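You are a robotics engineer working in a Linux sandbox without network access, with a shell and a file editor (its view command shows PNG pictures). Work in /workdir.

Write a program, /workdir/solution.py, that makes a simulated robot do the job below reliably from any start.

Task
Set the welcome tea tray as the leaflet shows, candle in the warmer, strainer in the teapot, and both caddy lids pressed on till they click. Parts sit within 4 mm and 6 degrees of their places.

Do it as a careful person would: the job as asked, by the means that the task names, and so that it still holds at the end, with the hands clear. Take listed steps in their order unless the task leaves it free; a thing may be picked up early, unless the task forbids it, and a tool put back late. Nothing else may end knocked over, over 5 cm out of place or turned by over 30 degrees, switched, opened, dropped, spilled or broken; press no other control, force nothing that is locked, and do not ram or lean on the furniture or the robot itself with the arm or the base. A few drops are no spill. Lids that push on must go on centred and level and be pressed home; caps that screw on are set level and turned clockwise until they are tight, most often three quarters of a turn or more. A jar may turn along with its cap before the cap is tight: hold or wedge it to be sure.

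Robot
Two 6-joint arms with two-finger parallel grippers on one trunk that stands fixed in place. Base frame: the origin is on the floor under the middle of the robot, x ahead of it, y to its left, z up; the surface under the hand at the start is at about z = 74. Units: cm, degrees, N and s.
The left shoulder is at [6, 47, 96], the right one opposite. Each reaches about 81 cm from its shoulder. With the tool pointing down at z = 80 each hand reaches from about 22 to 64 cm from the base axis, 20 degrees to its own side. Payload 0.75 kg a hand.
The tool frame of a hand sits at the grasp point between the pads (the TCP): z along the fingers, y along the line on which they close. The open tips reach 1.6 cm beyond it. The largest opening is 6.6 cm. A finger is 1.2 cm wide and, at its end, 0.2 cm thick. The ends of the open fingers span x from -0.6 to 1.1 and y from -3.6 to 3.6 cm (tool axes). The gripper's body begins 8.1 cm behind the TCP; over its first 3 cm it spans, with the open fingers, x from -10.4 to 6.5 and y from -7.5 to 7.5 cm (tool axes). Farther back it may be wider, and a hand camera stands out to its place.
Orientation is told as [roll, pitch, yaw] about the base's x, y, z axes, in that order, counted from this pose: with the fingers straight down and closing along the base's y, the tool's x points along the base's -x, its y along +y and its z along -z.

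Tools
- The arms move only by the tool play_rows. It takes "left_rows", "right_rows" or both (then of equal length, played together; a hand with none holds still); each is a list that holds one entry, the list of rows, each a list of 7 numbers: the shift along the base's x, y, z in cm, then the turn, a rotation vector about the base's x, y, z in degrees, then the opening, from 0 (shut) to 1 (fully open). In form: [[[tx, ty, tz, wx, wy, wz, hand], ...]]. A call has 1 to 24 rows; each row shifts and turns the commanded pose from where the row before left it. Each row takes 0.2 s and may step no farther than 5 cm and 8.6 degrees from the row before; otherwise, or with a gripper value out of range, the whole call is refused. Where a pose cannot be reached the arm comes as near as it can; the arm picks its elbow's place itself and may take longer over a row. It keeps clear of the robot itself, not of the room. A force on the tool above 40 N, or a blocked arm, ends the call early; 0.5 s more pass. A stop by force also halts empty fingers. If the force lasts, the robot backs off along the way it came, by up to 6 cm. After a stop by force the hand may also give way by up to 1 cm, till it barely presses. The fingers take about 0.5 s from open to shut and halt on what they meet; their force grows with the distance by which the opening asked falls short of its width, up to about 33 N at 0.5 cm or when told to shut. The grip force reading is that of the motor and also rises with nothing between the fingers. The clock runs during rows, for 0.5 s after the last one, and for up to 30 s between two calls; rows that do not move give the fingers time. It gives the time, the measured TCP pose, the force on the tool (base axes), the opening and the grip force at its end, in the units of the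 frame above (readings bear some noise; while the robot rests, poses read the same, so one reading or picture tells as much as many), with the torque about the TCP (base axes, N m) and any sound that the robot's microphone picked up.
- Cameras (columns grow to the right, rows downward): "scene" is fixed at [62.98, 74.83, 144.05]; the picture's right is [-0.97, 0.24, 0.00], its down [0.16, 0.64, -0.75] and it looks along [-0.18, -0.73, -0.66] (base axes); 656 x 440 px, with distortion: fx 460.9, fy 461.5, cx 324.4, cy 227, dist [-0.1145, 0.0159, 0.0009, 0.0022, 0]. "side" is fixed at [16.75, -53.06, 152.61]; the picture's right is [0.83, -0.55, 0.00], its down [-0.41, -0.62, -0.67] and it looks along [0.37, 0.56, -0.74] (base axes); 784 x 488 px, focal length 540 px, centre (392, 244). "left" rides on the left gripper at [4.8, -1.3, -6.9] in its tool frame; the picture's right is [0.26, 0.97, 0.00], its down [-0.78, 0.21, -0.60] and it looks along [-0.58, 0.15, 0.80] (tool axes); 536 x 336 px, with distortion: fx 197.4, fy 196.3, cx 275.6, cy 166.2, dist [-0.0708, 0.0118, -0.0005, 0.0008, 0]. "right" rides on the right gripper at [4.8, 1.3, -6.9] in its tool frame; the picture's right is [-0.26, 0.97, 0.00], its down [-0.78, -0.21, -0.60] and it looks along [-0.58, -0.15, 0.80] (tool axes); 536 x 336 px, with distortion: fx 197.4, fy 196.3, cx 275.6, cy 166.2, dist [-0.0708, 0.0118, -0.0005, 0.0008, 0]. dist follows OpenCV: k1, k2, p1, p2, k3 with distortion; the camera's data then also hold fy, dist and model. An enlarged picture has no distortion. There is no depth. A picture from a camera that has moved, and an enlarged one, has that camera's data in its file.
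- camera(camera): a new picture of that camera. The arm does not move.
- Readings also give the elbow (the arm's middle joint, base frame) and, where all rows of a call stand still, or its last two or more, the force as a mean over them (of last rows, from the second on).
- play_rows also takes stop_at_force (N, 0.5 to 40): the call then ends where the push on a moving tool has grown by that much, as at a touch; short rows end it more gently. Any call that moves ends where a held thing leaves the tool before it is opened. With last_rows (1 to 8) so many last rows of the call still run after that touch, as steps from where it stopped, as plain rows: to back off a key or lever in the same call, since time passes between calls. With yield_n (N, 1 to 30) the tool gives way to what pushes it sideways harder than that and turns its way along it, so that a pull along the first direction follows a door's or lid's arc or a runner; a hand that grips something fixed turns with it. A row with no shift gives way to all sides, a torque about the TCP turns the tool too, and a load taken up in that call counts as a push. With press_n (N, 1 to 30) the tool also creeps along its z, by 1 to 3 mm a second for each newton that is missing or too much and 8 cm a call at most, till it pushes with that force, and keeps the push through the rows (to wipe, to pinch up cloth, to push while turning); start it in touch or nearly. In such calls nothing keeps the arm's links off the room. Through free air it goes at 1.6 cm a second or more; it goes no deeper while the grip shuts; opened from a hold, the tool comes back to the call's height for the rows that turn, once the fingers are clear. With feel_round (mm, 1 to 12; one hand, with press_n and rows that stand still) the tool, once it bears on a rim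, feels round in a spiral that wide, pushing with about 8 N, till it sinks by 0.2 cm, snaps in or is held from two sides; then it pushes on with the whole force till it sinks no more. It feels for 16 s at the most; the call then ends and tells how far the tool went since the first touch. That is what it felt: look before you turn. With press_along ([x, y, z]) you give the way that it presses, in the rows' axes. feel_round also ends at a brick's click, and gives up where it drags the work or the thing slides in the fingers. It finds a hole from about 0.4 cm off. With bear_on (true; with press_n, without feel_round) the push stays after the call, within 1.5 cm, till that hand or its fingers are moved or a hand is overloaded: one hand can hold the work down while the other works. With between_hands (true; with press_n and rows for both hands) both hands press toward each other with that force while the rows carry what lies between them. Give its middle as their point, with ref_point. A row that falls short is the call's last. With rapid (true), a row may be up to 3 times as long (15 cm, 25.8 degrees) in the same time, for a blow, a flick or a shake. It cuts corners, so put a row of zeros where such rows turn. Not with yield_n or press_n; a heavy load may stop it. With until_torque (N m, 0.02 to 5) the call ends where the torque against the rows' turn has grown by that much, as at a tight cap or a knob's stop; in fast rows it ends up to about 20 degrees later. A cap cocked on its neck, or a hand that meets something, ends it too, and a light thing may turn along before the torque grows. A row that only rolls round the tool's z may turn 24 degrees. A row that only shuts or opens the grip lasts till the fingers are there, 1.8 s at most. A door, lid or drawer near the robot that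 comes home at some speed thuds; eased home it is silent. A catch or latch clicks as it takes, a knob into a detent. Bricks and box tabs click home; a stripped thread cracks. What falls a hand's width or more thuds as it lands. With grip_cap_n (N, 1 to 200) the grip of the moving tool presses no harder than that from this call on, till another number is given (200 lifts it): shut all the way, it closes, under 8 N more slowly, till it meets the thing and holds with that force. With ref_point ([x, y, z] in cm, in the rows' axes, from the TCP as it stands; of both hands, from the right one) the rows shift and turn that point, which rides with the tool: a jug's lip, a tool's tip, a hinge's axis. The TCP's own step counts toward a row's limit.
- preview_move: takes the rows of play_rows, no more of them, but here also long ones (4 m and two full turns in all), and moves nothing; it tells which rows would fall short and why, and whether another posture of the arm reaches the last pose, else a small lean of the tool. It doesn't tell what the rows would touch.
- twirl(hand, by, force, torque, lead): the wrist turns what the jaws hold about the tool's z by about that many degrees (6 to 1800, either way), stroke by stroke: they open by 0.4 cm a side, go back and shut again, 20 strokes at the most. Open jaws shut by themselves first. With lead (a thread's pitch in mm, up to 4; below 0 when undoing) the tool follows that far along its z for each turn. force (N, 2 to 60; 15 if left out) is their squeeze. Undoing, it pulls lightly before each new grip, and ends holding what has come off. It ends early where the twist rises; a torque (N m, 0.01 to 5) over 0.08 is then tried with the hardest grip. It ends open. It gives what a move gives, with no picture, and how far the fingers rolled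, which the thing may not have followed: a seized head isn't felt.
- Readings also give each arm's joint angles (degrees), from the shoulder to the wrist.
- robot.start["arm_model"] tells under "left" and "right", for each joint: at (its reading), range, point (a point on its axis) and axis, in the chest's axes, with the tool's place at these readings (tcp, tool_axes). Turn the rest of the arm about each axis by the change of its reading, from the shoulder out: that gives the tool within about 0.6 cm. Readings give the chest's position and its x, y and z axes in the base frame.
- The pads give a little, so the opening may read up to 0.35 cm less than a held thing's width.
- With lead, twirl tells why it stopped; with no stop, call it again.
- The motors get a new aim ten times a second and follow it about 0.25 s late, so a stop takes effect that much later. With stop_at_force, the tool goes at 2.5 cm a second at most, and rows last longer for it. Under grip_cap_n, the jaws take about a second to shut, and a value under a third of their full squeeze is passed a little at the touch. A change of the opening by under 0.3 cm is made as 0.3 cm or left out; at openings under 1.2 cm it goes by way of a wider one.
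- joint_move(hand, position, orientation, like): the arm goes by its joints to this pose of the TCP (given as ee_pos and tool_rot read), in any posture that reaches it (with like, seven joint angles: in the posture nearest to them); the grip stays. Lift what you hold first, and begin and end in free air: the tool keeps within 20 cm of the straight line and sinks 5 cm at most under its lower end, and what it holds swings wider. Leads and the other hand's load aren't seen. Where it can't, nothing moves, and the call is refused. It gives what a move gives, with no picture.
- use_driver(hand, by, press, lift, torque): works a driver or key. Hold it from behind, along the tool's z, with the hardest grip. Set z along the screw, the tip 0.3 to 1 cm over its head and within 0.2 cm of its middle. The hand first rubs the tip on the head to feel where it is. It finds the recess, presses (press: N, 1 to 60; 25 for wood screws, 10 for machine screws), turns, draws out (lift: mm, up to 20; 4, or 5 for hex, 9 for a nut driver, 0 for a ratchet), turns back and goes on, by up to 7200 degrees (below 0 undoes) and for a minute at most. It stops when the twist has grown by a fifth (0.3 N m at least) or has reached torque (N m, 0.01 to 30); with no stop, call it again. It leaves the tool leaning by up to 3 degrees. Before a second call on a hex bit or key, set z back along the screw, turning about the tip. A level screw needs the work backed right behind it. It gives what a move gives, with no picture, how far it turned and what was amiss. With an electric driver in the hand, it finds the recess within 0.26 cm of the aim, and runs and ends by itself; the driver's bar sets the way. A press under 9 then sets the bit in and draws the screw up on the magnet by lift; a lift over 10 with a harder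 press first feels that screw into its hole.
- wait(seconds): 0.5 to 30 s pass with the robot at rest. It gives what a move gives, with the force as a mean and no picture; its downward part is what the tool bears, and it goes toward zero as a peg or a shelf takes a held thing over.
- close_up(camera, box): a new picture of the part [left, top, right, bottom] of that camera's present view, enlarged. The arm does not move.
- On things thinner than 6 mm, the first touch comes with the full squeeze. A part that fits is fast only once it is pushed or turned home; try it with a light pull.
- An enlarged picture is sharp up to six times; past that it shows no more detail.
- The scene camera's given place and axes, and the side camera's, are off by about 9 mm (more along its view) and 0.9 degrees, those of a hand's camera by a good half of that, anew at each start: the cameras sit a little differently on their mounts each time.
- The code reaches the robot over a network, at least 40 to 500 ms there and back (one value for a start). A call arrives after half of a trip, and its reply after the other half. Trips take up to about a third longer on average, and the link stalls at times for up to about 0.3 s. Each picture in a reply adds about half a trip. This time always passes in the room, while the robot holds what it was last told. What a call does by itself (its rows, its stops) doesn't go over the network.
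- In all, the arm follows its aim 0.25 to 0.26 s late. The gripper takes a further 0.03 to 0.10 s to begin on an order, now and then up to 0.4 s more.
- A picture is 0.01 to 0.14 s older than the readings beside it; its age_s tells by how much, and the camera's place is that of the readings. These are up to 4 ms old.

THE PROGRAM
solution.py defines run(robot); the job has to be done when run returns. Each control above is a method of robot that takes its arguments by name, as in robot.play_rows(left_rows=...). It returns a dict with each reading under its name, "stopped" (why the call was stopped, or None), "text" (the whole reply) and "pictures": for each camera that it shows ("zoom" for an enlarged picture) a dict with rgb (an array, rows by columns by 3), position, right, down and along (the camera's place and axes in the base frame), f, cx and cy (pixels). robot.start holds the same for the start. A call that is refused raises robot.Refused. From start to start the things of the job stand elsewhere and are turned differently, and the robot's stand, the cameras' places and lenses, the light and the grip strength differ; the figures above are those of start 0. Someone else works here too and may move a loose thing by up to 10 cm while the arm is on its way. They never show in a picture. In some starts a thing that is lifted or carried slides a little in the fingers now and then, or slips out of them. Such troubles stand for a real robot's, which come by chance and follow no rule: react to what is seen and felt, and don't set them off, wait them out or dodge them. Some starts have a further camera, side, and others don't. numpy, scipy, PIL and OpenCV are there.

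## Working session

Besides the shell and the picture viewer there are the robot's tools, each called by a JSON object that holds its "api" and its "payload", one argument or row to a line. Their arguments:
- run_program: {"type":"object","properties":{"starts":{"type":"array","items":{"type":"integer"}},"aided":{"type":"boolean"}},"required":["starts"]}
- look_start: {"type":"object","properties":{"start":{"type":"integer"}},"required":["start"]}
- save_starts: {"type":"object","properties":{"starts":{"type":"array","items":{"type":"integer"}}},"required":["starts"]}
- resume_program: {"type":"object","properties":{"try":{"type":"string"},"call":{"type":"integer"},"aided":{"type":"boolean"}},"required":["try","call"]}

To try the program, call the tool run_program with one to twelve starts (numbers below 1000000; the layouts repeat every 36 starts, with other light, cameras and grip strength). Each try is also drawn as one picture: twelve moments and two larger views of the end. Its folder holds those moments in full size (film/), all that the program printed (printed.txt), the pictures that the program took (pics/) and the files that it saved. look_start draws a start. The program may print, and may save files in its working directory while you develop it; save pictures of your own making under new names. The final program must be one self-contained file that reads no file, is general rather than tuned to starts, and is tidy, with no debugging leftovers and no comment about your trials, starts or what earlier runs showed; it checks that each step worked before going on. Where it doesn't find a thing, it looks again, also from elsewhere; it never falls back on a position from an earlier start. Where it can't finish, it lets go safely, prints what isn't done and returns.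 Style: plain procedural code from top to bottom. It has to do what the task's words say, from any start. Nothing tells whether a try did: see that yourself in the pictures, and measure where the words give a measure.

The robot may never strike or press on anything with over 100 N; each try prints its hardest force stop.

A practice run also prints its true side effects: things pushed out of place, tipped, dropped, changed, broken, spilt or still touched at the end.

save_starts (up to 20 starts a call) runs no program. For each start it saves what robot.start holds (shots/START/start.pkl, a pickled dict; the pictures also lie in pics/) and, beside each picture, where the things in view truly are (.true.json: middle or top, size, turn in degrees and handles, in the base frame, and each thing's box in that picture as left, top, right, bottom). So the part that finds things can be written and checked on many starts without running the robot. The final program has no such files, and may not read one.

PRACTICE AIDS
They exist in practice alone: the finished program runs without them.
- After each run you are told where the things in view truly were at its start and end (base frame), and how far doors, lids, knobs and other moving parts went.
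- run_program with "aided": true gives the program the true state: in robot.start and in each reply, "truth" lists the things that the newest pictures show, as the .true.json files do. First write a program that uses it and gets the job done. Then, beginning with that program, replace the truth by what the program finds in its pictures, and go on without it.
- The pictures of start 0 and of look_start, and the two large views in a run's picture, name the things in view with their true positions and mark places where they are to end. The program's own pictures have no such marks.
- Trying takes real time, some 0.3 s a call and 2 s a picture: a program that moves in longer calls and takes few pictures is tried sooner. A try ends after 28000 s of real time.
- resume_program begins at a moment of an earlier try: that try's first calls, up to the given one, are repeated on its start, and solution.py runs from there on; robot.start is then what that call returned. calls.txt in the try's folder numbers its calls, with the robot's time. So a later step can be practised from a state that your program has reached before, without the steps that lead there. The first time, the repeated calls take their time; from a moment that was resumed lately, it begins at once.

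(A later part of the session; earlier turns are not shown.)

{"api": "run_program", "payload": {
  "starts": [72,75,78,80,81,83,85,86,90,92,97,102],
  "aided": true
}}

```text
start 72: the program ran to its end; ended at 1013 s after 567 calls; force stops 14, the hardest at 40 N; side effects: none; picture: runs/014_start72/film.png
truly, at the start (base frame, cm): welcome tea tray middle [55.1, 6.9, 75.0], turned -85.0 degrees; teapot warmer middle [37.6, 32.6, 76.1], turned 144.0 degrees; warmer candle middle [34.7, 22.6, 74.8], turned -84.0 degrees; steel warmer ring middle [52.0, 32.1, 74.8], turned -78.0 degrees; green teapot middle [64.3, 32.5, 77.7], turned 90.0 degrees; tea strainer middle [36.6, 8.8, 76.5], turned 107.0 degrees; teapot lid middle [49.5, -15.2, 75.5], turned 125.0 degrees; white tea cup middle [74.3, -20.4, 76.6], turned -106.0 degrees; white tea cup middle [70.8, -31.0, 76.6], turned 100.0 degrees; milk portion middle [52.4, -29.4, 75.2], turned -109.0 degrees; milk portion middle [50.0, -23.0, 75.2], turned 27.0 degrees; green tea caddy middle [42.1, -23.4, 77.0], turned -92.0 degrees; red tea caddy middle [38.0, -16.4, 77.0], turned 148.0 degrees; caddy lid middle [43.1, -30.6, 74.8], turned -140.0 degrees; caddy lid middle [59.6, -16.1, 74.8], turned -30.0 degrees; thin red candle middle [44.3, -39.0, 77.9], turned 90.0 degrees
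truly, at the end (base frame, cm): welcome tea tray middle [55.2, 6.8, 75.0], turned -86.0 degrees; teapot warmer middle [58.2, 15.0, 76.7], turned 97.0 degrees; warmer candle middle [58.3, 15.0, 75.8], turned -54.0 degrees; steel warmer ring middle [58.3, 14.9, 79.0], turned 178.0 degrees; green teapot middle [57.9, 14.6, 82.7], turned -145.0 degrees; tea strainer middle [58.3, 14.8, 84.9], turned 127.0 degrees; teapot lid middle [58.3, 14.8, 88.3], turned 165.0 degrees; white tea cup middle [50.7, -3.4, 77.2], turned -32.0 degrees; white tea cup middle [50.2, 4.4, 77.2], turned -179.0 degrees; milk portion middle [48.7, 11.6, 75.9], turned 45.0 degrees; milk portion middle [48.2, 17.1, 75.9], turned 62.0 degrees; green tea caddy middle [60.4, 4.1, 77.6], turned 179.0 degrees; red tea caddy middle [60.9, -2.8, 77.6], turned -117.0 degrees; caddy lid middle [60.4, 4.1, 80.3], turned 6.0 degrees; caddy lid middle [60.9, -2.8, 80.3], turned -10.0 degrees; leaf sprig middle [39.3, 47.0, 76.4], turned -96.0 degrees
the left arm was stopped in row 16 (left hand): the force on the tool passed its limit at 40 N (the readings are from after the stop); the commanded pose is now the measured one
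the left arm was stopped in row 5 (left hand): the force on the tool passed its limit at 40 N (the readings are from after the stop); the commanded pose is now the measured one
the left arm was stopped in row 7 (left hand): the force on the tool passed its limit at 40 N (the readings are from after the stop); the commanded pose is now the measured one
the left arm was stopped in row 1 (left hand): the force on the tool passed its limit at 40 N (the readings are from after the stop); the commanded pose is now the measured one
the left arm was stopped in row 5 (left hand): the force on the tool passed its limit at 40 N (the readings are from after the stop); the commanded pose is now the measured one
the left arm was stopped in row 4 (left hand): the force on the tool passed its limit at 40 N (the readings are from after the stop); the commanded pose is now the measured one
the left arm was stopped in row 4 (left hand): the force on the tool passed its limit at 40 N (the readings are from after the stop); the commanded pose is now the measured one
the left arm was stopped in row 5 (left hand): the force on the tool passed its limit at 40 N (the readings are from after the stop); the commanded pose is now the measured one
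the left arm was stopped in row 5 (left hand): the force on the tool passed its limit at 40 N (the readings are from after the stop); the commanded pose is now the measured one
the left arm was stopped in row 5 (left hand): the force on the tool passed its limit at 40 N (the readings are from after the stop); the commanded pose is now the measured one
the left arm was stopped in row 4 (left hand): the force on the tool passed its limit at 40 N (the readings are from after the stop); the commanded pose is now the measured one
the left arm was stopped in row 5 (left hand): the force on the tool passed its limit at 40 N (the readings are from after the stop); the commanded pose is now the measured one
the left arm was stopped in row 4 (left hand): the force on the tool passed its limit at 40 N (the readings are from after the stop); the commanded pose is now the measured one
the left arm was stopped in row 6 (left hand): the force on the tool passed its limit at 40 N (the readings are from after the stop); the commanded pose is now the measured one
The tray is set.

start 75: the program ran to its end; ended at 639 s after 403 calls; force stops 0; side effects: none; picture: runs/014_start75/film.png
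truly, at the start (base frame, cm): welcome tea tray middle [53.4, 1.9, 75.0], turned -82.0 degrees; teapot warmer middle [32.9, 25.6, 76.1], turned 84.0 degrees; warmer candle middle [30.9, 16.0, 74.8], turned -132.0 degrees; steel warmer ring middle [45.8, 29.4, 74.8], turned -61.0 degrees; green teapot middle [59.3, 27.6, 77.7], turned 90.0 degrees; tea strainer middle [31.8, 6.9, 76.5], turned 94.0 degrees; teapot lid middle [33.8, -3.8, 75.5], turned 90.0 degrees; white tea cup middle [45.3, -33.6, 76.6], turned -152.0 degrees; white tea cup middle [54.8, -37.5, 76.6], turned -3.0 degrees; milk portion middle [32.7, -27.1, 75.2], turned 115.0 degrees; milk portion middle [62.9, -21.8, 75.2], turned -80.0 degrees; green tea caddy middle [41.6, -23.2, 77.0], turned -113.0 degrees; red tea caddy middle [54.2, -27.9, 77.0], turned 44.0 degrees; caddy lid middle [34.5, -19.8, 74.8], turned 8.0 degrees; caddy lid middle [32.5, -12.4, 74.8], turned -166.0 degrees; thin red candle middle [39.3, -44.0, 77.9], turned 90.0 degrees
truly, at the end (base frame, cm): welcome tea tray middle [53.6, 1.9, 75.0], turned -83.0 degrees; teapot warmer middle [56.1, 10.3, 76.7], turned 24.0 degrees; warmer candle middle [56.1, 10.4, 75.8], turned -125.0 degrees; steel warmer ring middle [56.2, 10.3, 79.0], turned -72.0 degrees; green teapot middle [55.9, 9.9, 82.7], turned -142.0 degrees; tea strainer middle [56.5, 10.2, 84.9], turned 153.0 degrees; teapot lid middle [56.4, 10.3, 88.3], turned 40.0 degrees; white tea cup middle [48.7, -0.8, 77.2], turned -106.0 degrees; white tea cup middle [49.7, -8.5, 77.2], turned 120.0 degrees; milk portion middle [46.7, 6.2, 75.9], turned -16.0 degrees; milk portion middle [46.0, 11.8, 75.9], turned -97.0 degrees; green tea caddy middle [58.9, -0.5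, 77.6], turned 0.0 degrees; red tea caddy middle [59.8, -7.4, 77.6], turned 68.0 degrees; caddy lid middle [58.9, -0.5, 80.3], turned -104.0 degrees; caddy lid middle [59.8, -7.4, 80.3], turned 89.0 degrees; thin red candle middle [39.3, -44.0, 77.9], turned 90.0 degrees
the left arm was stopped in row 6 (left hand): the held thing left the tool; the commanded pose is now the measured one
The tray is set.

start 78: the program ran to its end; ended at 706 s after 456 calls; force stops 0; side effects: none; picture: runs/014_start78/film.png
truly, at the start (base frame, cm): welcome tea tray middle [54.8, 5.7, 75.0], turned -98.0 degrees; teapot warmer middle [32.7, 30.8, 76.1], turned 171.0 degrees; warmer candle middle [30.7, -0.9, 74.8], turned 27.0 degrees; steel warmer ring middle [44.4, 31.9, 74.8], turned -89.0 degrees; green teapot middle [56.0, 32.7, 77.7], turned 91.0 degrees; tea strainer middle [35.9, -10.5, 76.5], turned 1.0 degrees; teapot lid middle [34.7, 10.7, 75.5], turned 176.0 degrees; white tea cup middle [58.3, -16.7, 76.6], turned 106.0 degrees; white tea cup middle [72.2, -21.9, 76.6], turned -104.0 degrees; milk portion middle [46.7, -14.2, 75.2], turned 0.0 degrees; milk portion middle [40.2, -18.9, 75.2], turned -51.0 degrees; green tea caddy middle [51.4, -29.3, 77.0], turned -30.0 degrees; red tea caddy middle [34.4, -30.7, 77.0], turned 113.0 degrees; caddy lid middle [43.4, -32.1, 74.8], turned -16.0 degrees; caddy lid middle [48.1, -20.7, 74.8], turned 118.0 degrees; leaf sprig middle [34.3, 47.0, 76.4], turned -96.0 degrees
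truly, at the end (base frame, cm): welcome tea tray middle [54.7, 5.7, 75.0], turned -98.0 degrees; teapot warmer middle [59.4, 13.1, 76.7], turned 105.0 degrees; warmer candle middle [59.5, 13.1, 75.8], turned 23.0 degrees; steel warmer ring middle [59.3, 13.1, 79.0], turned -143.0 degrees; green teapot middle [58.8, 12.9, 82.7], turned -158.0 degrees; tea strainer middle [59.5, 13.0, 84.9], turned 29.0 degrees; teapot lid middle [59.5, 12.9, 88.3], turned -166.0 degrees; white tea cup middle [49.3, 4.4, 77.2], turned 169.0 degrees; white tea cup middle [48.2, -3.3, 77.2], turned -73.0 degrees; milk portion middle [49.3, 11.7, 75.9], turned 53.0 degrees; milk portion middle [50.1, 17.2, 75.9], turned -30.0 degrees; green tea caddy middle [59.2, 2.0, 77.6], turned 83.0 degrees; red tea caddy middle [58.3, -4.9, 77.6], turned -136.0 degrees; caddy lid middle [58.3, -4.9, 80.3], turned 103.0 degrees; caddy lid middle [59.2, 2.0, 80.3], turned 41.0 degrees; thin red candle middle [39.3, -39.0, 77.9], turned 90.0 degrees
the cup 1 is not where it was
The tray is set.

start 80: the program ran to its end; ended at 614 s after 396 calls; force stops 0; side effects: none; picture: runs/014_start80/film.png
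truly, at the start (base frame, cm): welcome tea tray middle [54.1, 1.6, 75.0], turned -87.0 degrees; teapot warmer middle [34.6, 16.3, 76.1], turned 110.0 degrees; warmer candle middle [37.6, 33.1, 74.8], turned 158.0 degrees; steel warmer ring middle [47.4, 23.6, 74.8], turned 87.0 degrees; green teapot middle [60.2, 26.5, 77.7], turned 85.0 degrees; tea strainer middle [34.3, 5.2, 76.5], turned 106.0 degrees; teapot lid middle [32.4, -5.0, 75.5], turned 127.0 degrees; white tea cup middle [37.9, -15.0, 76.6], turned 87.0 degrees; white tea cup middle [51.4, -24.8, 76.6], turned 138.0 degrees; milk portion middle [38.8, -35.1, 75.2], turned 148.0 degrees; milk portion middle [31.0, -33.6, 75.2], turned 117.0 degrees; green tea caddy middle [71.3, -28.8, 77.0], turned 153.0 degrees; red tea caddy middle [30.4, -13.8, 77.0], turned 57.0 degrees; caddy lid middle [30.7, -23.6, 74.8], turned -79.0 degrees; caddy lid middle [41.0, -26.5, 74.8], turned 54.0 degrees; thin red candle middle [39.3, -44.0, 77.9], turned 90.0 degrees
truly, at the end (base frame, cm): welcome tea tray middle [54.1, 1.6, 75.0], turned -87.0 degrees; teapot warmer middle [57.4, 9.8, 76.7], turned 157.0 degrees; warmer candle middle [57.4, 9.7, 75.8], turned 61.0 degrees; steel warmer ring middle [57.5, 9.8, 79.0], turned 108.0 degrees; green teapot middle [57.1, 9.4, 82.7], turned -147.0 degrees; tea strainer middle [57.5, 9.6, 84.9], turned 130.0 degrees; teapot lid middle [57.5, 9.6, 88.3], turned 165.0 degrees; white tea cup middle [49.4, -8.4, 77.2], turned 80.0 degrees; white tea cup middle [49.0, -0.6, 77.2], turned 156.0 degrees; milk portion middle [47.3, 12.1, 75.9], turned -69.0 degrees; milk portion middle [47.7, 6.5, 75.9], turned -125.0 degrees; green tea caddy middle [59.2, -1.1, 77.6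], turned 176.0 degrees; red tea caddy middle [59.7, -8.1, 77.6], turned -49.0 degrees; caddy lid middle [59.7, -8.1, 80.3], turned 39.0 degrees; caddy lid middle [59.2, -1.1, 80.3], turned -27.0 degrees; thin red candle middle [39.3, -44.0, 77.9], turned 90.0 degrees
The tray is set.

start 81: the program ran to its end; ended at 744 s after 374 calls; force stops 0; side effects: none; picture: runs/014_start81/film.png
truly, at the start (base frame, cm): welcome tea tray middle [53.3, 12.9, 75.0], turned -87.0 degrees; teapot warmer middle [32.2, 35.7, 76.1], turned 131.0 degrees; warmer candle middle [34.3, 20.5, 74.8], turned -123.0 degrees; steel warmer ring middle [46.8, 39.3, 74.8], turned -8.0 degrees; green teapot middle [59.3, 37.5, 77.7], turned 90.0 degrees; tea strainer middle [33.4, 11.4, 76.5], turned 90.0 degrees; teapot lid middle [36.5, 3.1, 75.5], turned 103.0 degrees; white tea cup middle [52.7, -17.4, 76.6], turned 88.0 degrees; white tea cup middle [70.1, -24.5, 76.6], turned 142.0 degrees; milk portion middle [28.6, -3.6, 75.2], turned -128.0 degrees; milk portion middle [27.2, 21.6, 75.2], turned -98.0 degrees; green tea caddy middle [40.2, -13.4, 77.0], turned -85.0 degrees; red tea caddy middle [32.7, -25.2, 77.0], turned -4.0 degrees; caddy lid middle [40.5, -22.8, 74.8], turned 135.0 degrees; caddy lid middle [51.8, -8.5, 74.8], turned 97.0 degrees; leaf sprig middle [40.3, 52.0, 76.4], turned -90.0 degrees
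truly, at the end (base frame, cm): welcome tea tray middle [53.3, 12.9, 75.0], turned -87.0 degrees; teapot warmer middle [56.6, 20.9, 76.7], turned 77.0 degrees; warmer candle middle [56.5, 20.9, 75.8], turned -107.0 degrees; steel warmer ring middle [56.6, 20.9, 79.0], turned -52.0 degrees; green teapot middle [56.2, 20.6, 82.7], turned -147.0 degrees; tea strainer middle [56.6, 20.8, 84.9], turned 114.0 degrees; teapot lid middle [56.6, 20.8, 88.3], turned 126.0 degrees; white tea cup middle [48.2, 10.6, 77.2], turned 51.0 degrees; white tea cup middle [48.6, 2.8, 77.2], turned 170.0 degrees; milk portion middle [46.5, 23.4, 75.9], turned -45.0 degrees; milk portion middle [47.0, 17.8, 75.9], turned 26.0 degrees; green tea caddy middle [58.5, 10.1, 77.6], turned -8.0 degrees; red tea caddy middle [58.7, 3.1, 77.6], turned 120.0 degrees; caddy lid middle [58.7, 3.1, 80.3], turned -113.0 degrees; caddy lid middle [58.5, 10.1, 80.3], turned 164.0 degrees; leaf sprig middle [34.3, 52.0, 76.4], turned -96.0 degrees
The tray is set.

start 83: the program ran to its end; ended at 770 s after 444 calls; force stops 0; side effects: none; picture: runs/014_start83/film.png
truly, at the start (base frame, cm): welcome tea tray middle [58.3, 2.2, 75.0], turned -89.0 degrees; teapot warmer middle [40.1, 26.5, 76.1], turned -170.0 degrees; warmer candle middle [40.2, 16.5, 74.8], turned 123.0 degrees; steel warmer ring middle [51.6, 23.5, 74.8], turned 90.0 degrees; green teapot middle [63.4, 26.8, 77.7], turned 95.0 degrees; tea strainer middle [41.9, 3.6, 76.5], turned 71.0 degrees; teapot lid middle [40.4, -7.3, 75.5], turned 97.0 degrees; white tea cup middle [66.8, -20.7, 76.6], turned -69.0 degrees; white tea cup middle [69.5, -34.4, 76.6], turned 53.0 degrees; milk portion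 middle [33.0, -2.0, 75.2], turned 12.0 degrees; milk portion middle [38.8, -14.9, 75.2], turned -107.0 degrees; green tea caddy middle [55.8, -35.4, 77.0], turned -113.0 degrees; red tea caddy middle [39.0, -36.7, 77.0], turned -75.0 degrees; caddy lid middle [55.8, -18.2, 74.8], turned -178.0 degrees; caddy lid middle [53.1, -26.6, 74.8], turned -102.0 degrees; thin red candle middle [44.3, -44.0, 77.9], turned 90.0 degrees
truly, at the end (base frame, cm): welcome tea tray middle [58.1, 2.3, 75.0], turned -88.0 degrees; teapot warmer middle [61.5, 10.3, 76.7], turned 96.0 degrees; warmer candle middle [61.5, 10.3, 75.8], turned 38.0 degrees; steel warmer ring middle [61.5, 10.3, 79.0], turned 41.0 degrees; green teapot middle [61.2, 10.0, 82.7], turned -148.0 degrees; tea strainer middle [61.7, 10.2, 84.9], turned 89.0 degrees; teapot lid middle [61.7, 10.3, 88.3], turned 125.0 degrees; white tea cup middle [53.0, 0.1, 77.2], turned -53.0 degrees; white tea cup middle [53.2, -7.7, 77.2], turned 95.0 degrees; milk portion middle [51.5, 12.8, 75.9], turned 25.0 degrees; milk portion middle [51.8, 7.3, 75.9], turned -95.0 degrees; green tea caddy middle [63.3, -0.5, 77.6], turned -3.0 degrees; red tea caddy middle [63.3, -7.6, 77.6], turned 63.0 degrees; caddy lid middle [63.3, -0.5, 80.3], turned 124.0 degrees; caddy lid middle [63.3, -7.6, 80.3], turned -154.0 degrees; thin red candle middle [44.3, -44.0, 77.9], turned 90.0 degrees
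the ring is not where it was
The tray is set.

start 85: the program ran to its end; ended at 626 s after 352 calls; force stops 0; side effects: none; picture: runs/014_start85/film.png
truly, at the start (base frame, cm): welcome tea tray middle [52.2, 1.7, 75.0], turned -93.0 degrees; teapot warmer middle [34.4, 29.9, 76.1], turned -174.0 degrees; warmer candle middle [31.1, 19.4, 74.8], turned -3.0 degrees; steel warmer ring middle [47.7, 28.9, 74.8], turned 165.0 degrees; green teapot middle [62.4, 26.4, 77.7], turned 90.0 degrees; tea strainer middle [34.7, 12.4, 76.5], turned 84.0 degrees; teapot lid middle [34.4, -5.5, 75.5], turned -44.0 degrees; white tea cup middle [61.4, -20.5, 76.6], turned -1.0 degrees; white tea cup middle [71.8, -26.7, 76.6], turned -123.0 degrees; milk portion middle [30.5, -14.9, 75.2], turned -55.0 degrees; milk portion middle [30.7, -27.7, 75.2], turned 133.0 degrees; green tea caddy middle [38.9, -21.5, 77.0], turned -77.0 degrees; red tea caddy middle [52.9, -19.6, 77.0], turned -29.0 degrees; caddy lid middle [62.2, -31.1, 74.8], turned 51.0 degrees; caddy lid middle [51.6, -26.8, 74.8], turned 87.0 degrees; leaf sprig middle [34.3, 42.0, 76.4], turned -96.0 degrees
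truly, at the end (base frame, cm): welcome tea tray middle [52.2, 1.7, 75.0], turned -93.0 degrees; teapot warmer middle [56.3, 9.5, 76.7], turned 122.0 degrees; warmer candle middle [56.4, 9.6, 75.8], turned -10.0 degrees; steel warmer ring middle [47.7, 28.9, 74.8], turned 165.0 degrees; green teapot middle [62.4, 26.4, 77.7], turned 90.0 degrees; tea strainer middle [34.7, 12.4, 76.5], turned 84.0 degrees; teapot lid middle [34.4, -5.5, 75.5], turned -44.0 degrees; white tea cup middle [46.9, 0.0, 77.2], turned 22.0 degrees; white tea cup middle [75.2, -30.6, 76.6], turned -164.0 degrees; milk portion middle [46.7, 12.9, 75.9], turned -3.0 degrees; milk portion middle [46.3, 7.3, 75.9], turned 9.0 degrees; green tea caddy middle [57.0, -1.6, 77.6], turned -165.0 degrees; red tea caddy middle [56.6, -8.6, 77.6], turned -22.0 degrees; caddy lid middle [57.0, -1.6, 80.3], turned 83.0 degrees; caddy lid middle [56.6, -8.6, 80.3], turned 93.0 degrees; thin red candle middle [39.3, -44.0, 77.9], turned 90.0 degrees
the right arm was stopped in row 8 (right hand): the held thing left the tool; the commanded pose is now the measured one
the milk 1 does not show in the hand
Not done: candle in its place, ring in its place, teapot in its place, strainer in its place, lid in its place, cup 2 in its place

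start 86: the program ran to its end; ended at 696 s after 403 calls; force stops 0; side effects: none; picture: runs/014_start86/film.png
truly, at the start (base frame, cm): welcome tea tray middle [48.7, 2.4, 75.0], turned -92.0 degrees; teapot warmer middle [30.6, 21.0, 76.1], turned 172.0 degrees; warmer candle middle [31.6, 33.1, 74.8], turned 41.0 degrees; steel warmer ring middle [44.2, 28.8, 74.8], turned -149.0 degrees; green teapot middle [61.0, 27.5, 77.7], turned 99.0 degrees; tea strainer middle [37.9, -22.9, 76.5], turned -81.0 degrees; teapot lid middle [31.4, 8.4, 75.5], turned -151.0 degrees; white tea cup middle [56.0, -18.0, 76.6], turned 73.0 degrees; white tea cup middle [47.2, -24.5, 76.6], turned 169.0 degrees; milk portion middle [30.9, -13.9, 75.2], turned -114.0 degrees; milk portion middle [33.1, -2.9, 75.2], turned 110.0 degrees; green tea caddy middle [30.2, -24.0, 77.0], turned 8.0 degrees; red tea caddy middle [59.6, -26.7, 77.0], turned 45.0 degrees; caddy lid middle [49.5, -33.6, 74.8], turned 164.0 degrees; caddy lid middle [31.8, -34.7, 74.8], turned -148.0 degrees; leaf sprig middle [40.3, 42.0, 76.4], turned -90.0 degrees
truly, at the end (base frame, cm): welcome tea tray middle [48.7, 2.4, 75.0], turned -92.0 degrees; teapot warmer middle [52.6, 10.2, 76.7], turned -145.0 degrees; warmer candle middle [52.6, 10.2, 75.8], turned -45.0 degrees; steel warmer ring middle [52.7, 10.2, 79.0], turned 153.0 degrees; green teapot middle [52.2, 9.9, 82.7], turned -152.0 degrees; tea strainer middle [52.7, 10.2, 84.9], turned 43.0 degrees; teapot lid middle [52.7, 10.3, 88.3], turned -148.0 degrees; white tea cup middle [43.3, -7.2, 77.2], turned 92.0 degrees; white tea cup middle [43.5, 0.6, 77.2], turned -167.0 degrees; milk portion middle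 [42.6, 7.8, 75.9], turned -80.0 degrees; milk portion middle [42.9, 13.4, 75.9], turned 119.0 degrees; green tea caddy middle [53.6, -0.7, 77.6], turned -59.0 degrees; red tea caddy middle [53.5, -7.7, 77.6], turned 64.0 degrees; caddy lid middle [53.5, -7.7, 80.3], turned -117.0 degrees; caddy lid middle [53.6, -0.7, 80.3], turned -14.0 degrees; thin red candle middle [39.3, -44.0, 77.9], turned 90.0 degrees
The tray is set.

start 90: the program ran to its end; ended at 397 s after 231 calls; force stops 0; side effects: none; picture: runs/014_start90/film.png
truly, at the start (base frame, cm): welcome tea tray middle [60.1, 6.8, 75.0], turned -91.0 degrees; teapot warmer middle [38.6, 32.7, 76.1], turned 135.0 degrees; warmer candle middle [37.5, 21.4, 74.8], turned 43.0 degrees; steel warmer ring middle [53.8, 33.3, 74.8], turned 107.0 degrees; green teapot middle [69.7, 31.9, 77.7], turned 75.0 degrees; tea strainer middle [37.3, 10.2, 76.5], turned -125.0 degrees; teapot lid middle [41.2, 0.7, 75.5], turned 86.0 degrees; white tea cup middle [59.0, -21.9, 76.6], turned -120.0 degrees; white tea cup middle [68.4, -25.1, 76.6], turned -56.0 degrees; milk portion middle [64.6, -13.2, 75.2], turned 50.0 degrees; milk portion middle [44.6, -6.1, 75.2], turned -65.0 degrees; green tea caddy middle [49.1, -22.7, 77.0], turned -106.0 degrees; red tea caddy middle [48.2, -14.1, 77.0], turned 90.0 degrees; caddy lid middle [38.0, -27.1, 74.8], turned -148.0 degrees; caddy lid middle [36.4, -15.9, 74.8], turned 170.0 degrees; thin red candle middle [44.3, -39.0, 77.9], turned 90.0 degrees
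truly, at the end (base frame, cm): welcome tea tray middle [60.1, 6.8, 75.0], turned -91.0 degrees; teapot warmer middle [63.9, 14.7, 76.7], turned -124.0 degrees; warmer candle middle [63.9, 14.7, 75.8], turned 159.0 degrees; steel warmer ring middle [63.8, 14.6, 79.0], turned 77.0 degrees; green teapot middle [59.5, 32.8, 77.7], turned 85.0 degrees; tea strainer middle [37.3, 10.2, 76.5], turned -125.0 degrees; teapot lid middle [41.2, 0.7, 75.5], turned 86.0 degrees; white tea cup middle [59.0, -21.9, 76.6], turned -120.0 degrees; white tea cup middle [68.4, -25.1, 76.6], turned -56.0 degrees; milk portion middle [64.6, -13.2, 75.2], turned 50.0 degrees; milk portion middle [44.6, -6.1, 75.2], turned -65.0 degrees; green tea caddy middle [49.1, -22.7, 77.0], turned -106.0 degrees; red tea caddy middle [48.2, -14.1, 77.0], turned 90.0 degrees; caddy lid middle [38.0, -27.1, 74.8], turned -148.0 degrees; caddy lid middle [36.4, -15.9, 74.8], turned 170.0 degrees; leaf sprig middle [39.3, 47.0, 76.4], turned -96.0 degrees
Not done: teapot in its place, strainer in its place, lid in its place, green in its place, red in its place, cap 1 in its place, cap 2 in its place, cup 1 in its place, cup 2 in its place, milk 1 in its place, milk 2 in its place, cap 1 clicked, cap 2 clicked

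start 92: the program ran to its end; ended at 760 s after 388 calls; force stops 0; side effects: none; picture: runs/014_start92/film.png
truly, at the start (base frame, cm): welcome tea tray middle [51.0, 0.8, 75.0], turned -98.0 degrees; teapot warmer middle [34.9, 27.7, 76.1], turned 76.0 degrees; warmer candle middle [33.3, -11.2, 74.8], turned -5.0 degrees; steel warmer ring middle [47.0, 25.4, 74.8], turned 89.0 degrees; green teapot middle [59.5, 27.5, 77.7], turned 94.0 degrees; tea strainer middle [31.1, 1.4, 76.5], turned -7.0 degrees; teapot lid middle [35.1, -22.4, 75.5], turned 5.0 degrees; white tea cup middle [70.2, -23.2, 76.6], turned 14.0 degrees; white tea cup middle [56.8, -28.0, 76.6], turned 88.0 degrees; milk portion middle [34.2, -33.5, 75.2], turned -139.0 degrees; milk portion middle [28.1, -26.1, 75.2], turned -124.0 degrees; green tea caddy middle [47.4, -23.7, 77.0], turned -76.0 degrees; red tea caddy middle [53.9, -36.8, 77.0], turned 64.0 degrees; caddy lid middle [42.7, -36.6, 74.8], turned 93.0 degrees; caddy lid middle [62.2, -19.2, 74.8], turned -92.0 degrees; thin red candle middle [39.3, -44.0, 77.9], turned 90.0 degrees
truly, at the end (base frame, cm): welcome tea tray middle [51.0, 0.9, 75.0], turned -98.0 degrees; teapot warmer middle [55.6, 8.3, 76.7], turned 36.0 degrees; warmer candle middle [55.7, 8.3, 75.8], turned 17.0 degrees; steel warmer ring middle [55.7, 8.2, 79.0], turned 58.0 degrees; green teapot middle [55.2, 7.9, 82.7], turned -159.0 degrees; tea strainer middle [55.6, 8.0, 84.9], turned 43.0 degrees; teapot lid middle [55.7, 8.1, 88.3], turned 131.0 degrees; white tea cup middle [44.4, -8.1, 77.2], turned 41.0 degrees; white tea cup middle [45.5, -0.4, 77.2], turned 120.0 degrees; milk portion middle [46.4,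 12.4, 75.9], turned -154.0 degrees; milk portion middle [45.6, 6.9, 75.9], turned 88.0 degrees; green tea caddy middle [55.5, -2.8, 77.6], turned -63.0 degrees; red tea caddy middle [54.6, -9.8, 77.6], turned 172.0 degrees; caddy lid middle [54.6, -9.8, 80.3], turned -159.0 degrees; caddy lid middle [55.5, -2.8, 80.3], turned -70.0 degrees; thin red candle middle [39.3, -44.0, 77.9], turned 90.0 degrees
The tray is set.

start 97: the program ran to its end; ended at 594 s after 287 calls; force stops 0; side effects: none; picture: runs/014_start97/film.png
truly, at the start (base frame, cm): welcome tea tray middle [52.8, -4.8, 75.0], turned -85.0 degrees; teapot warmer middle [33.4, 17.8, 76.1], turned 32.0 degrees; warmer candle middle [30.9, 1.0, 74.8], turned 110.0 degrees; steel warmer ring middle [46.5, 25.7, 74.8], turned 172.0 degrees; green teapot middle [58.3, 23.1, 77.7], turned 91.0 degrees; tea strainer middle [36.2, -7.3, 76.5], turned 101.0 degrees; teapot lid middle [28.9, -16.8, 75.5], turned -21.0 degrees; white tea cup middle [63.5, -26.6, 76.6], turned 91.0 degrees; white tea cup middle [74.4, -32.6, 76.6], turned -21.0 degrees; milk portion middle [28.4, -28.5, 75.2], turned -55.0 degrees; milk portion middle [51.2, -24.0, 75.2], turned -34.0 degrees; green tea caddy middle [60.8, -41.3, 77.0], turned 148.0 degrees; red tea caddy middle [42.2, -28.5, 77.0], turned -141.0 degrees; caddy lid middle [52.9, -37.5, 74.8], turned -127.0 degrees; caddy lid middle [31.2, -42.9, 74.8], turned 82.0 degrees; thin red candle middle [44.3, -49.0, 77.9], turned 90.0 degrees
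truly, at the end (base frame, cm): welcome tea tray middle [52.8, -4.8, 75.0], turned -85.0 degrees; teapot warmer middle [55.7, 3.4, 76.7], turned 72.0 degrees; warmer candle middle [38.0, -0.9, 74.8], turned 113.0 degrees; steel warmer ring middle [46.5, 25.7, 74.8], turned 172.0 degrees; green teapot middle [58.3, 23.1, 77.7], turned 91.0 degrees; tea strainer middle [36.2, -7.3, 76.5], turned 101.0 degrees; teapot lid middle [28.9, -16.8, 75.5], turned -21.0 degrees; white tea cup middle [47.8, -7.2, 77.2], turned 116.0 degrees; white tea cup middle [48.4, -15.0, 77.2], turned 55.0 degrees; milk portion middle [46.2, -0.2, 75.9], turned -124.0 degrees; milk portion middle [45.8, 5.5, 75.9], turned -10.0 degrees; green tea caddy middle [58.1, -7.4, 77.6], turned -121.0 degrees; red tea caddy middle [58.6, -14.4, 77.6], turned -135.0 degrees; caddy lid middle [58.1, -7.4, 80.3], turned -65.0 degrees; caddy lid middle [58.6, -14.4, 80.3], turned -147.0 degrees; thin red candle middle [39.3, -49.0, 77.9], turned 90.0 degrees
the candle is not where it was
Not done: candle in its place, ring in its place, teapot in its place, strainer in its place, lid in its place

start 102: the program ran to its end; ended at 808 s after 467 calls; force stops 0; side effects: none; picture: runs/014_start102/film.png
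truly, at the start (base frame, cm): welcome tea tray middle [57.6, -2.7, 75.0], turned -89.0 degrees; teapot warmer middle [37.5, 12.2, 76.1], turned 80.0 degrees; warmer candle middle [32.9, -13.1, 74.8], turned -32.0 degrees; steel warmer ring middle [50.1, 20.5, 74.8], turned 77.0 degrees; green teapot middle [63.9, 21.7, 77.7], turned 96.0 degrees; tea strainer middle [40.6, -15.4, 76.5], turned 176.0 degrees; teapot lid middle [38.4, -37.8, 75.5], turned -75.0 degrees; white tea cup middle [65.8, -41.3, 76.6], turned 136.0 degrees; white tea cup middle [59.0, -32.1, 76.6], turned -8.0 degrees; milk portion middle [39.3, -25.2, 75.2], turned -71.0 degrees; milk portion middle [41.1, -3.7, 75.2], turned 62.0 degrees; green tea caddy middle [54.0, -40.2, 77.0], turned -60.0 degrees; red tea caddy middle [55.6, -22.7, 77.0], turned -168.0 degrees; caddy lid middle [64.4, -23.0, 74.8], turned 99.0 degrees; caddy lid middle [51.3, -32.1, 74.8], turned 174.0 degrees; thin red candle middle [44.3, -49.0, 77.9], turned 90.0 degrees
truly, at the end (base frame, cm): welcome tea tray middle [57.6, -2.7, 75.0], turned -89.0 degrees; teapot warmer middle [61.2, 5.2, 76.7], turned 21.0 degrees; warmer candle middle [61.2, 5.3, 75.8], turned -59.0 degrees; steel warmer ring middle [61.2, 5.3, 79.0], turned 28.0 degrees; green teapot middle [60.8, 5.1, 82.7], turned -149.0 degrees; tea strainer middle [61.1, 5.5, 84.9], turned -158.0 degrees; teapot lid middle [61.1, 5.6, 88.3], turned -68.0 degrees; white tea cup middle [52.5, -12.6, 77.2], turned -138.0 degrees; white tea cup middle [52.4, -4.8, 77.2], turned 13.0 degrees; milk portion middle [51.4, 2.4, 75.9], turned 21.0 degrees; milk portion middle [51.3, 8.0, 75.9], turned 82.0 degrees; green tea caddy middle [62.6, -5.7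, 77.6], turned 84.0 degrees; red tea caddy middle [62.7, -12.7, 77.6], turned -167.0 degrees; caddy lid middle [62.6, -5.7, 80.3], turned 146.0 degrees; caddy lid middle [62.7, -12.7, 80.3], turned 83.0 degrees; thin red candle middle [44.3, -49.0, 77.9], turned 90.0 degrees
The tray is set.
```

```bash
cd /workdir; cat > sh.sh <<'E'
#!/bin/bash
# sh.sh run_start from to [filter]
awk -F'|' -v a=$2 -v b=$3 '$1>=a && $1<=b' runs/$1/log.txt | grep -v "${4:-zzzz}" | cut -c1-${5:-170}
E
chmod +x sh.sh; for s in 72 75 78 80 81 83 85 86 90 92 97 102; do echo "== $s $(tail -1 runs/014_start$s/log.txt)"; grep -h "LOST\|TROUBLE\|find \|first\|seat None\|leant\|heard: [^s]\|out of reach" runs/014_start$s/log.txt | cut -c1-110 | head -14; done
```

```text
== 72 567|real 2927 cpu 63
165|TROUBLE the left arm was stopped in row 16 (left hand): the force on the tool passed its limit at 40 N (th
167|TROUBLE the left arm was stopped in row 5 (left hand): the force on the tool passed its limit at 40 N (the
169|TROUBLE the left arm was stopped in row 7 (left hand): the force on the tool passed its limit at 40 N (the
173|TROUBLE the left arm was stopped in row 1 (left hand): the force on the tool passed its limit at 40 N (the
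175|TROUBLE the left arm was stopped in row 5 (left hand): the force on the tool passed its limit at 40 N (the
177|TROUBLE the left arm was stopped in row 4 (left hand): the force on the tool passed its limit at 40 N (the
179|TROUBLE the left arm was stopped in row 4 (left hand): the force on the tool passed its limit at 40 N (the
181|TROUBLE the left arm was stopped in row 5 (left hand): the force on the tool passed its limit at 40 N (the
183|TROUBLE the left arm was stopped in row 5 (left hand): the force on the tool passed its limit at 40 N (the
185|TROUBLE the left arm was stopped in row 5 (left hand): the force on the tool passed its limit at 40 N (the
187|TROUBLE the left arm was stopped in row 4 (left hand): the force on the tool passed its limit at 40 N (the
189|TROUBLE the left arm was stopped in row 5 (left hand): the force on the tool passed its limit at 40 N (the
191|TROUBLE the left arm was stopped in row 4 (left hand): the force on the tool passed its limit at 40 N (the
193|TROUBLE the left arm was stopped in row 6 (left hand): the force on the tool passed its limit at 40 N (the
== 75 403|real 2003 cpu 51
162|TROUBLE the left arm was stopped in row 6 (left hand): the held thing left the tool; the commanded pose is
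164|find strainer left [31.79  6.58 74.00]
== 78 456|real 2208 cpu 57
174|   seat None lost False
344|   LOST cup 1 0.08 149
344|TROUBLE the cup 1 is not where it was
346|find cup 1 right [ 58.01 -16.82  74.01]
398|   seat None lost False
432|   seat None lost False
== 80 396|real 1918 cpu 49
== 81 374|real 2159 cpu 47
== 83 444|real 2352 cpu 58
30|   first place candle 1.8 -> inf
81|   LOST ring 0.11 410
81|TROUBLE the ring is not where it was
83|find ring left [51.90 24.02 74.01]
124|   seat None lost False
255|   seat None lost False
== 85 352|real 1663 cpu 49
76|   seat None lost False
218|      >> stopped in row 8 (right hand): the held thing left the tool; the commanded pose is now the measur
218|TROUBLE the right arm was stopped in row 8 (right hand): the held thing left the tool; the commanded pose 
220|find cup 2 right [ 64.11 -16.49  74.00]
334|TROUBLE the milk 1 does not show in the hand
== 86 403|real 2144 cpu 50
== 90 231|real 1302 cpu 29
30|   first place candle 1.8 -> inf
230|   seat None lost False
== 92 388|real 2238 cpu 51
331|   seat None lost False
== 97 287|real 1608 cpu 37
30|   first place candle 1.8 -> inf
32|   LOST candle 0.12 95
32|TROUBLE the candle is not where it was
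34|find candle left [31.27  1.45 74.00]
== 102 467|real 2401 cpu 61
30|   first place candle 1.8 -> inf
45|   seat None lost False
45|   first place candle 1.7 -> inf
117|   seat None lost False
177|   seat None lost False
356|   seat None lost False
```

```bash
cd /workdir; ls; wc -l src/*.py devtail.py; cat sh.sh; ls runs | tail -30
```

```text
an4.py
an4b.py
an5.py
an5b.py
build.py
dev.py
devtail.py
exp1.py
exp2.py
exp3.py
exp4.py
exp5.py
exp6.py
fitprof.py
geo_fit.py
kin.py
lay.py
lg.py
mont.py
o1.txt
o2.txt
old
pics
runs
sh.sh
shots
solution.py
src
start0
stiff.npy
t_job.py
t_mock.py
t_plan.py
t_plan2.py
t_rec.py
t_survey.py
   77 src/a_base.py
  177 src/b_shapes.py
  226 src/c_edges.py
  209 src/d_arms.py
  168 src/e_world.py
  187 src/f_find.py
  183 src/g_plan.py
   97 src/h_survey.py
  177 src/i_looks.py
  182 src/j_hands.py
  191 src/k_task.py
   33 devtail.py
 1907 total
#!/bin/bash
# sh.sh run_start from to [filter]
awk -F'|' -v a=$2 -v b=$3 '$1>=a && $1<=b' runs/$1/log.txt | grep -v "${4:-zzzz}" | cut -c1-${5:-170}
007_start7
008_start0
008_start2
008_start7
009_start1
009_start12
009_start19
009_start28
009_start33
009_start5
010_start1
010_start5
011_start1
012_start1
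013_start1
013_start16
013_start2
013_start4
014_start102
014_start72
014_start75
014_start78
014_start80
014_start81
014_start83
014_start85
014_start86
014_start90
014_start92
014_start97
```

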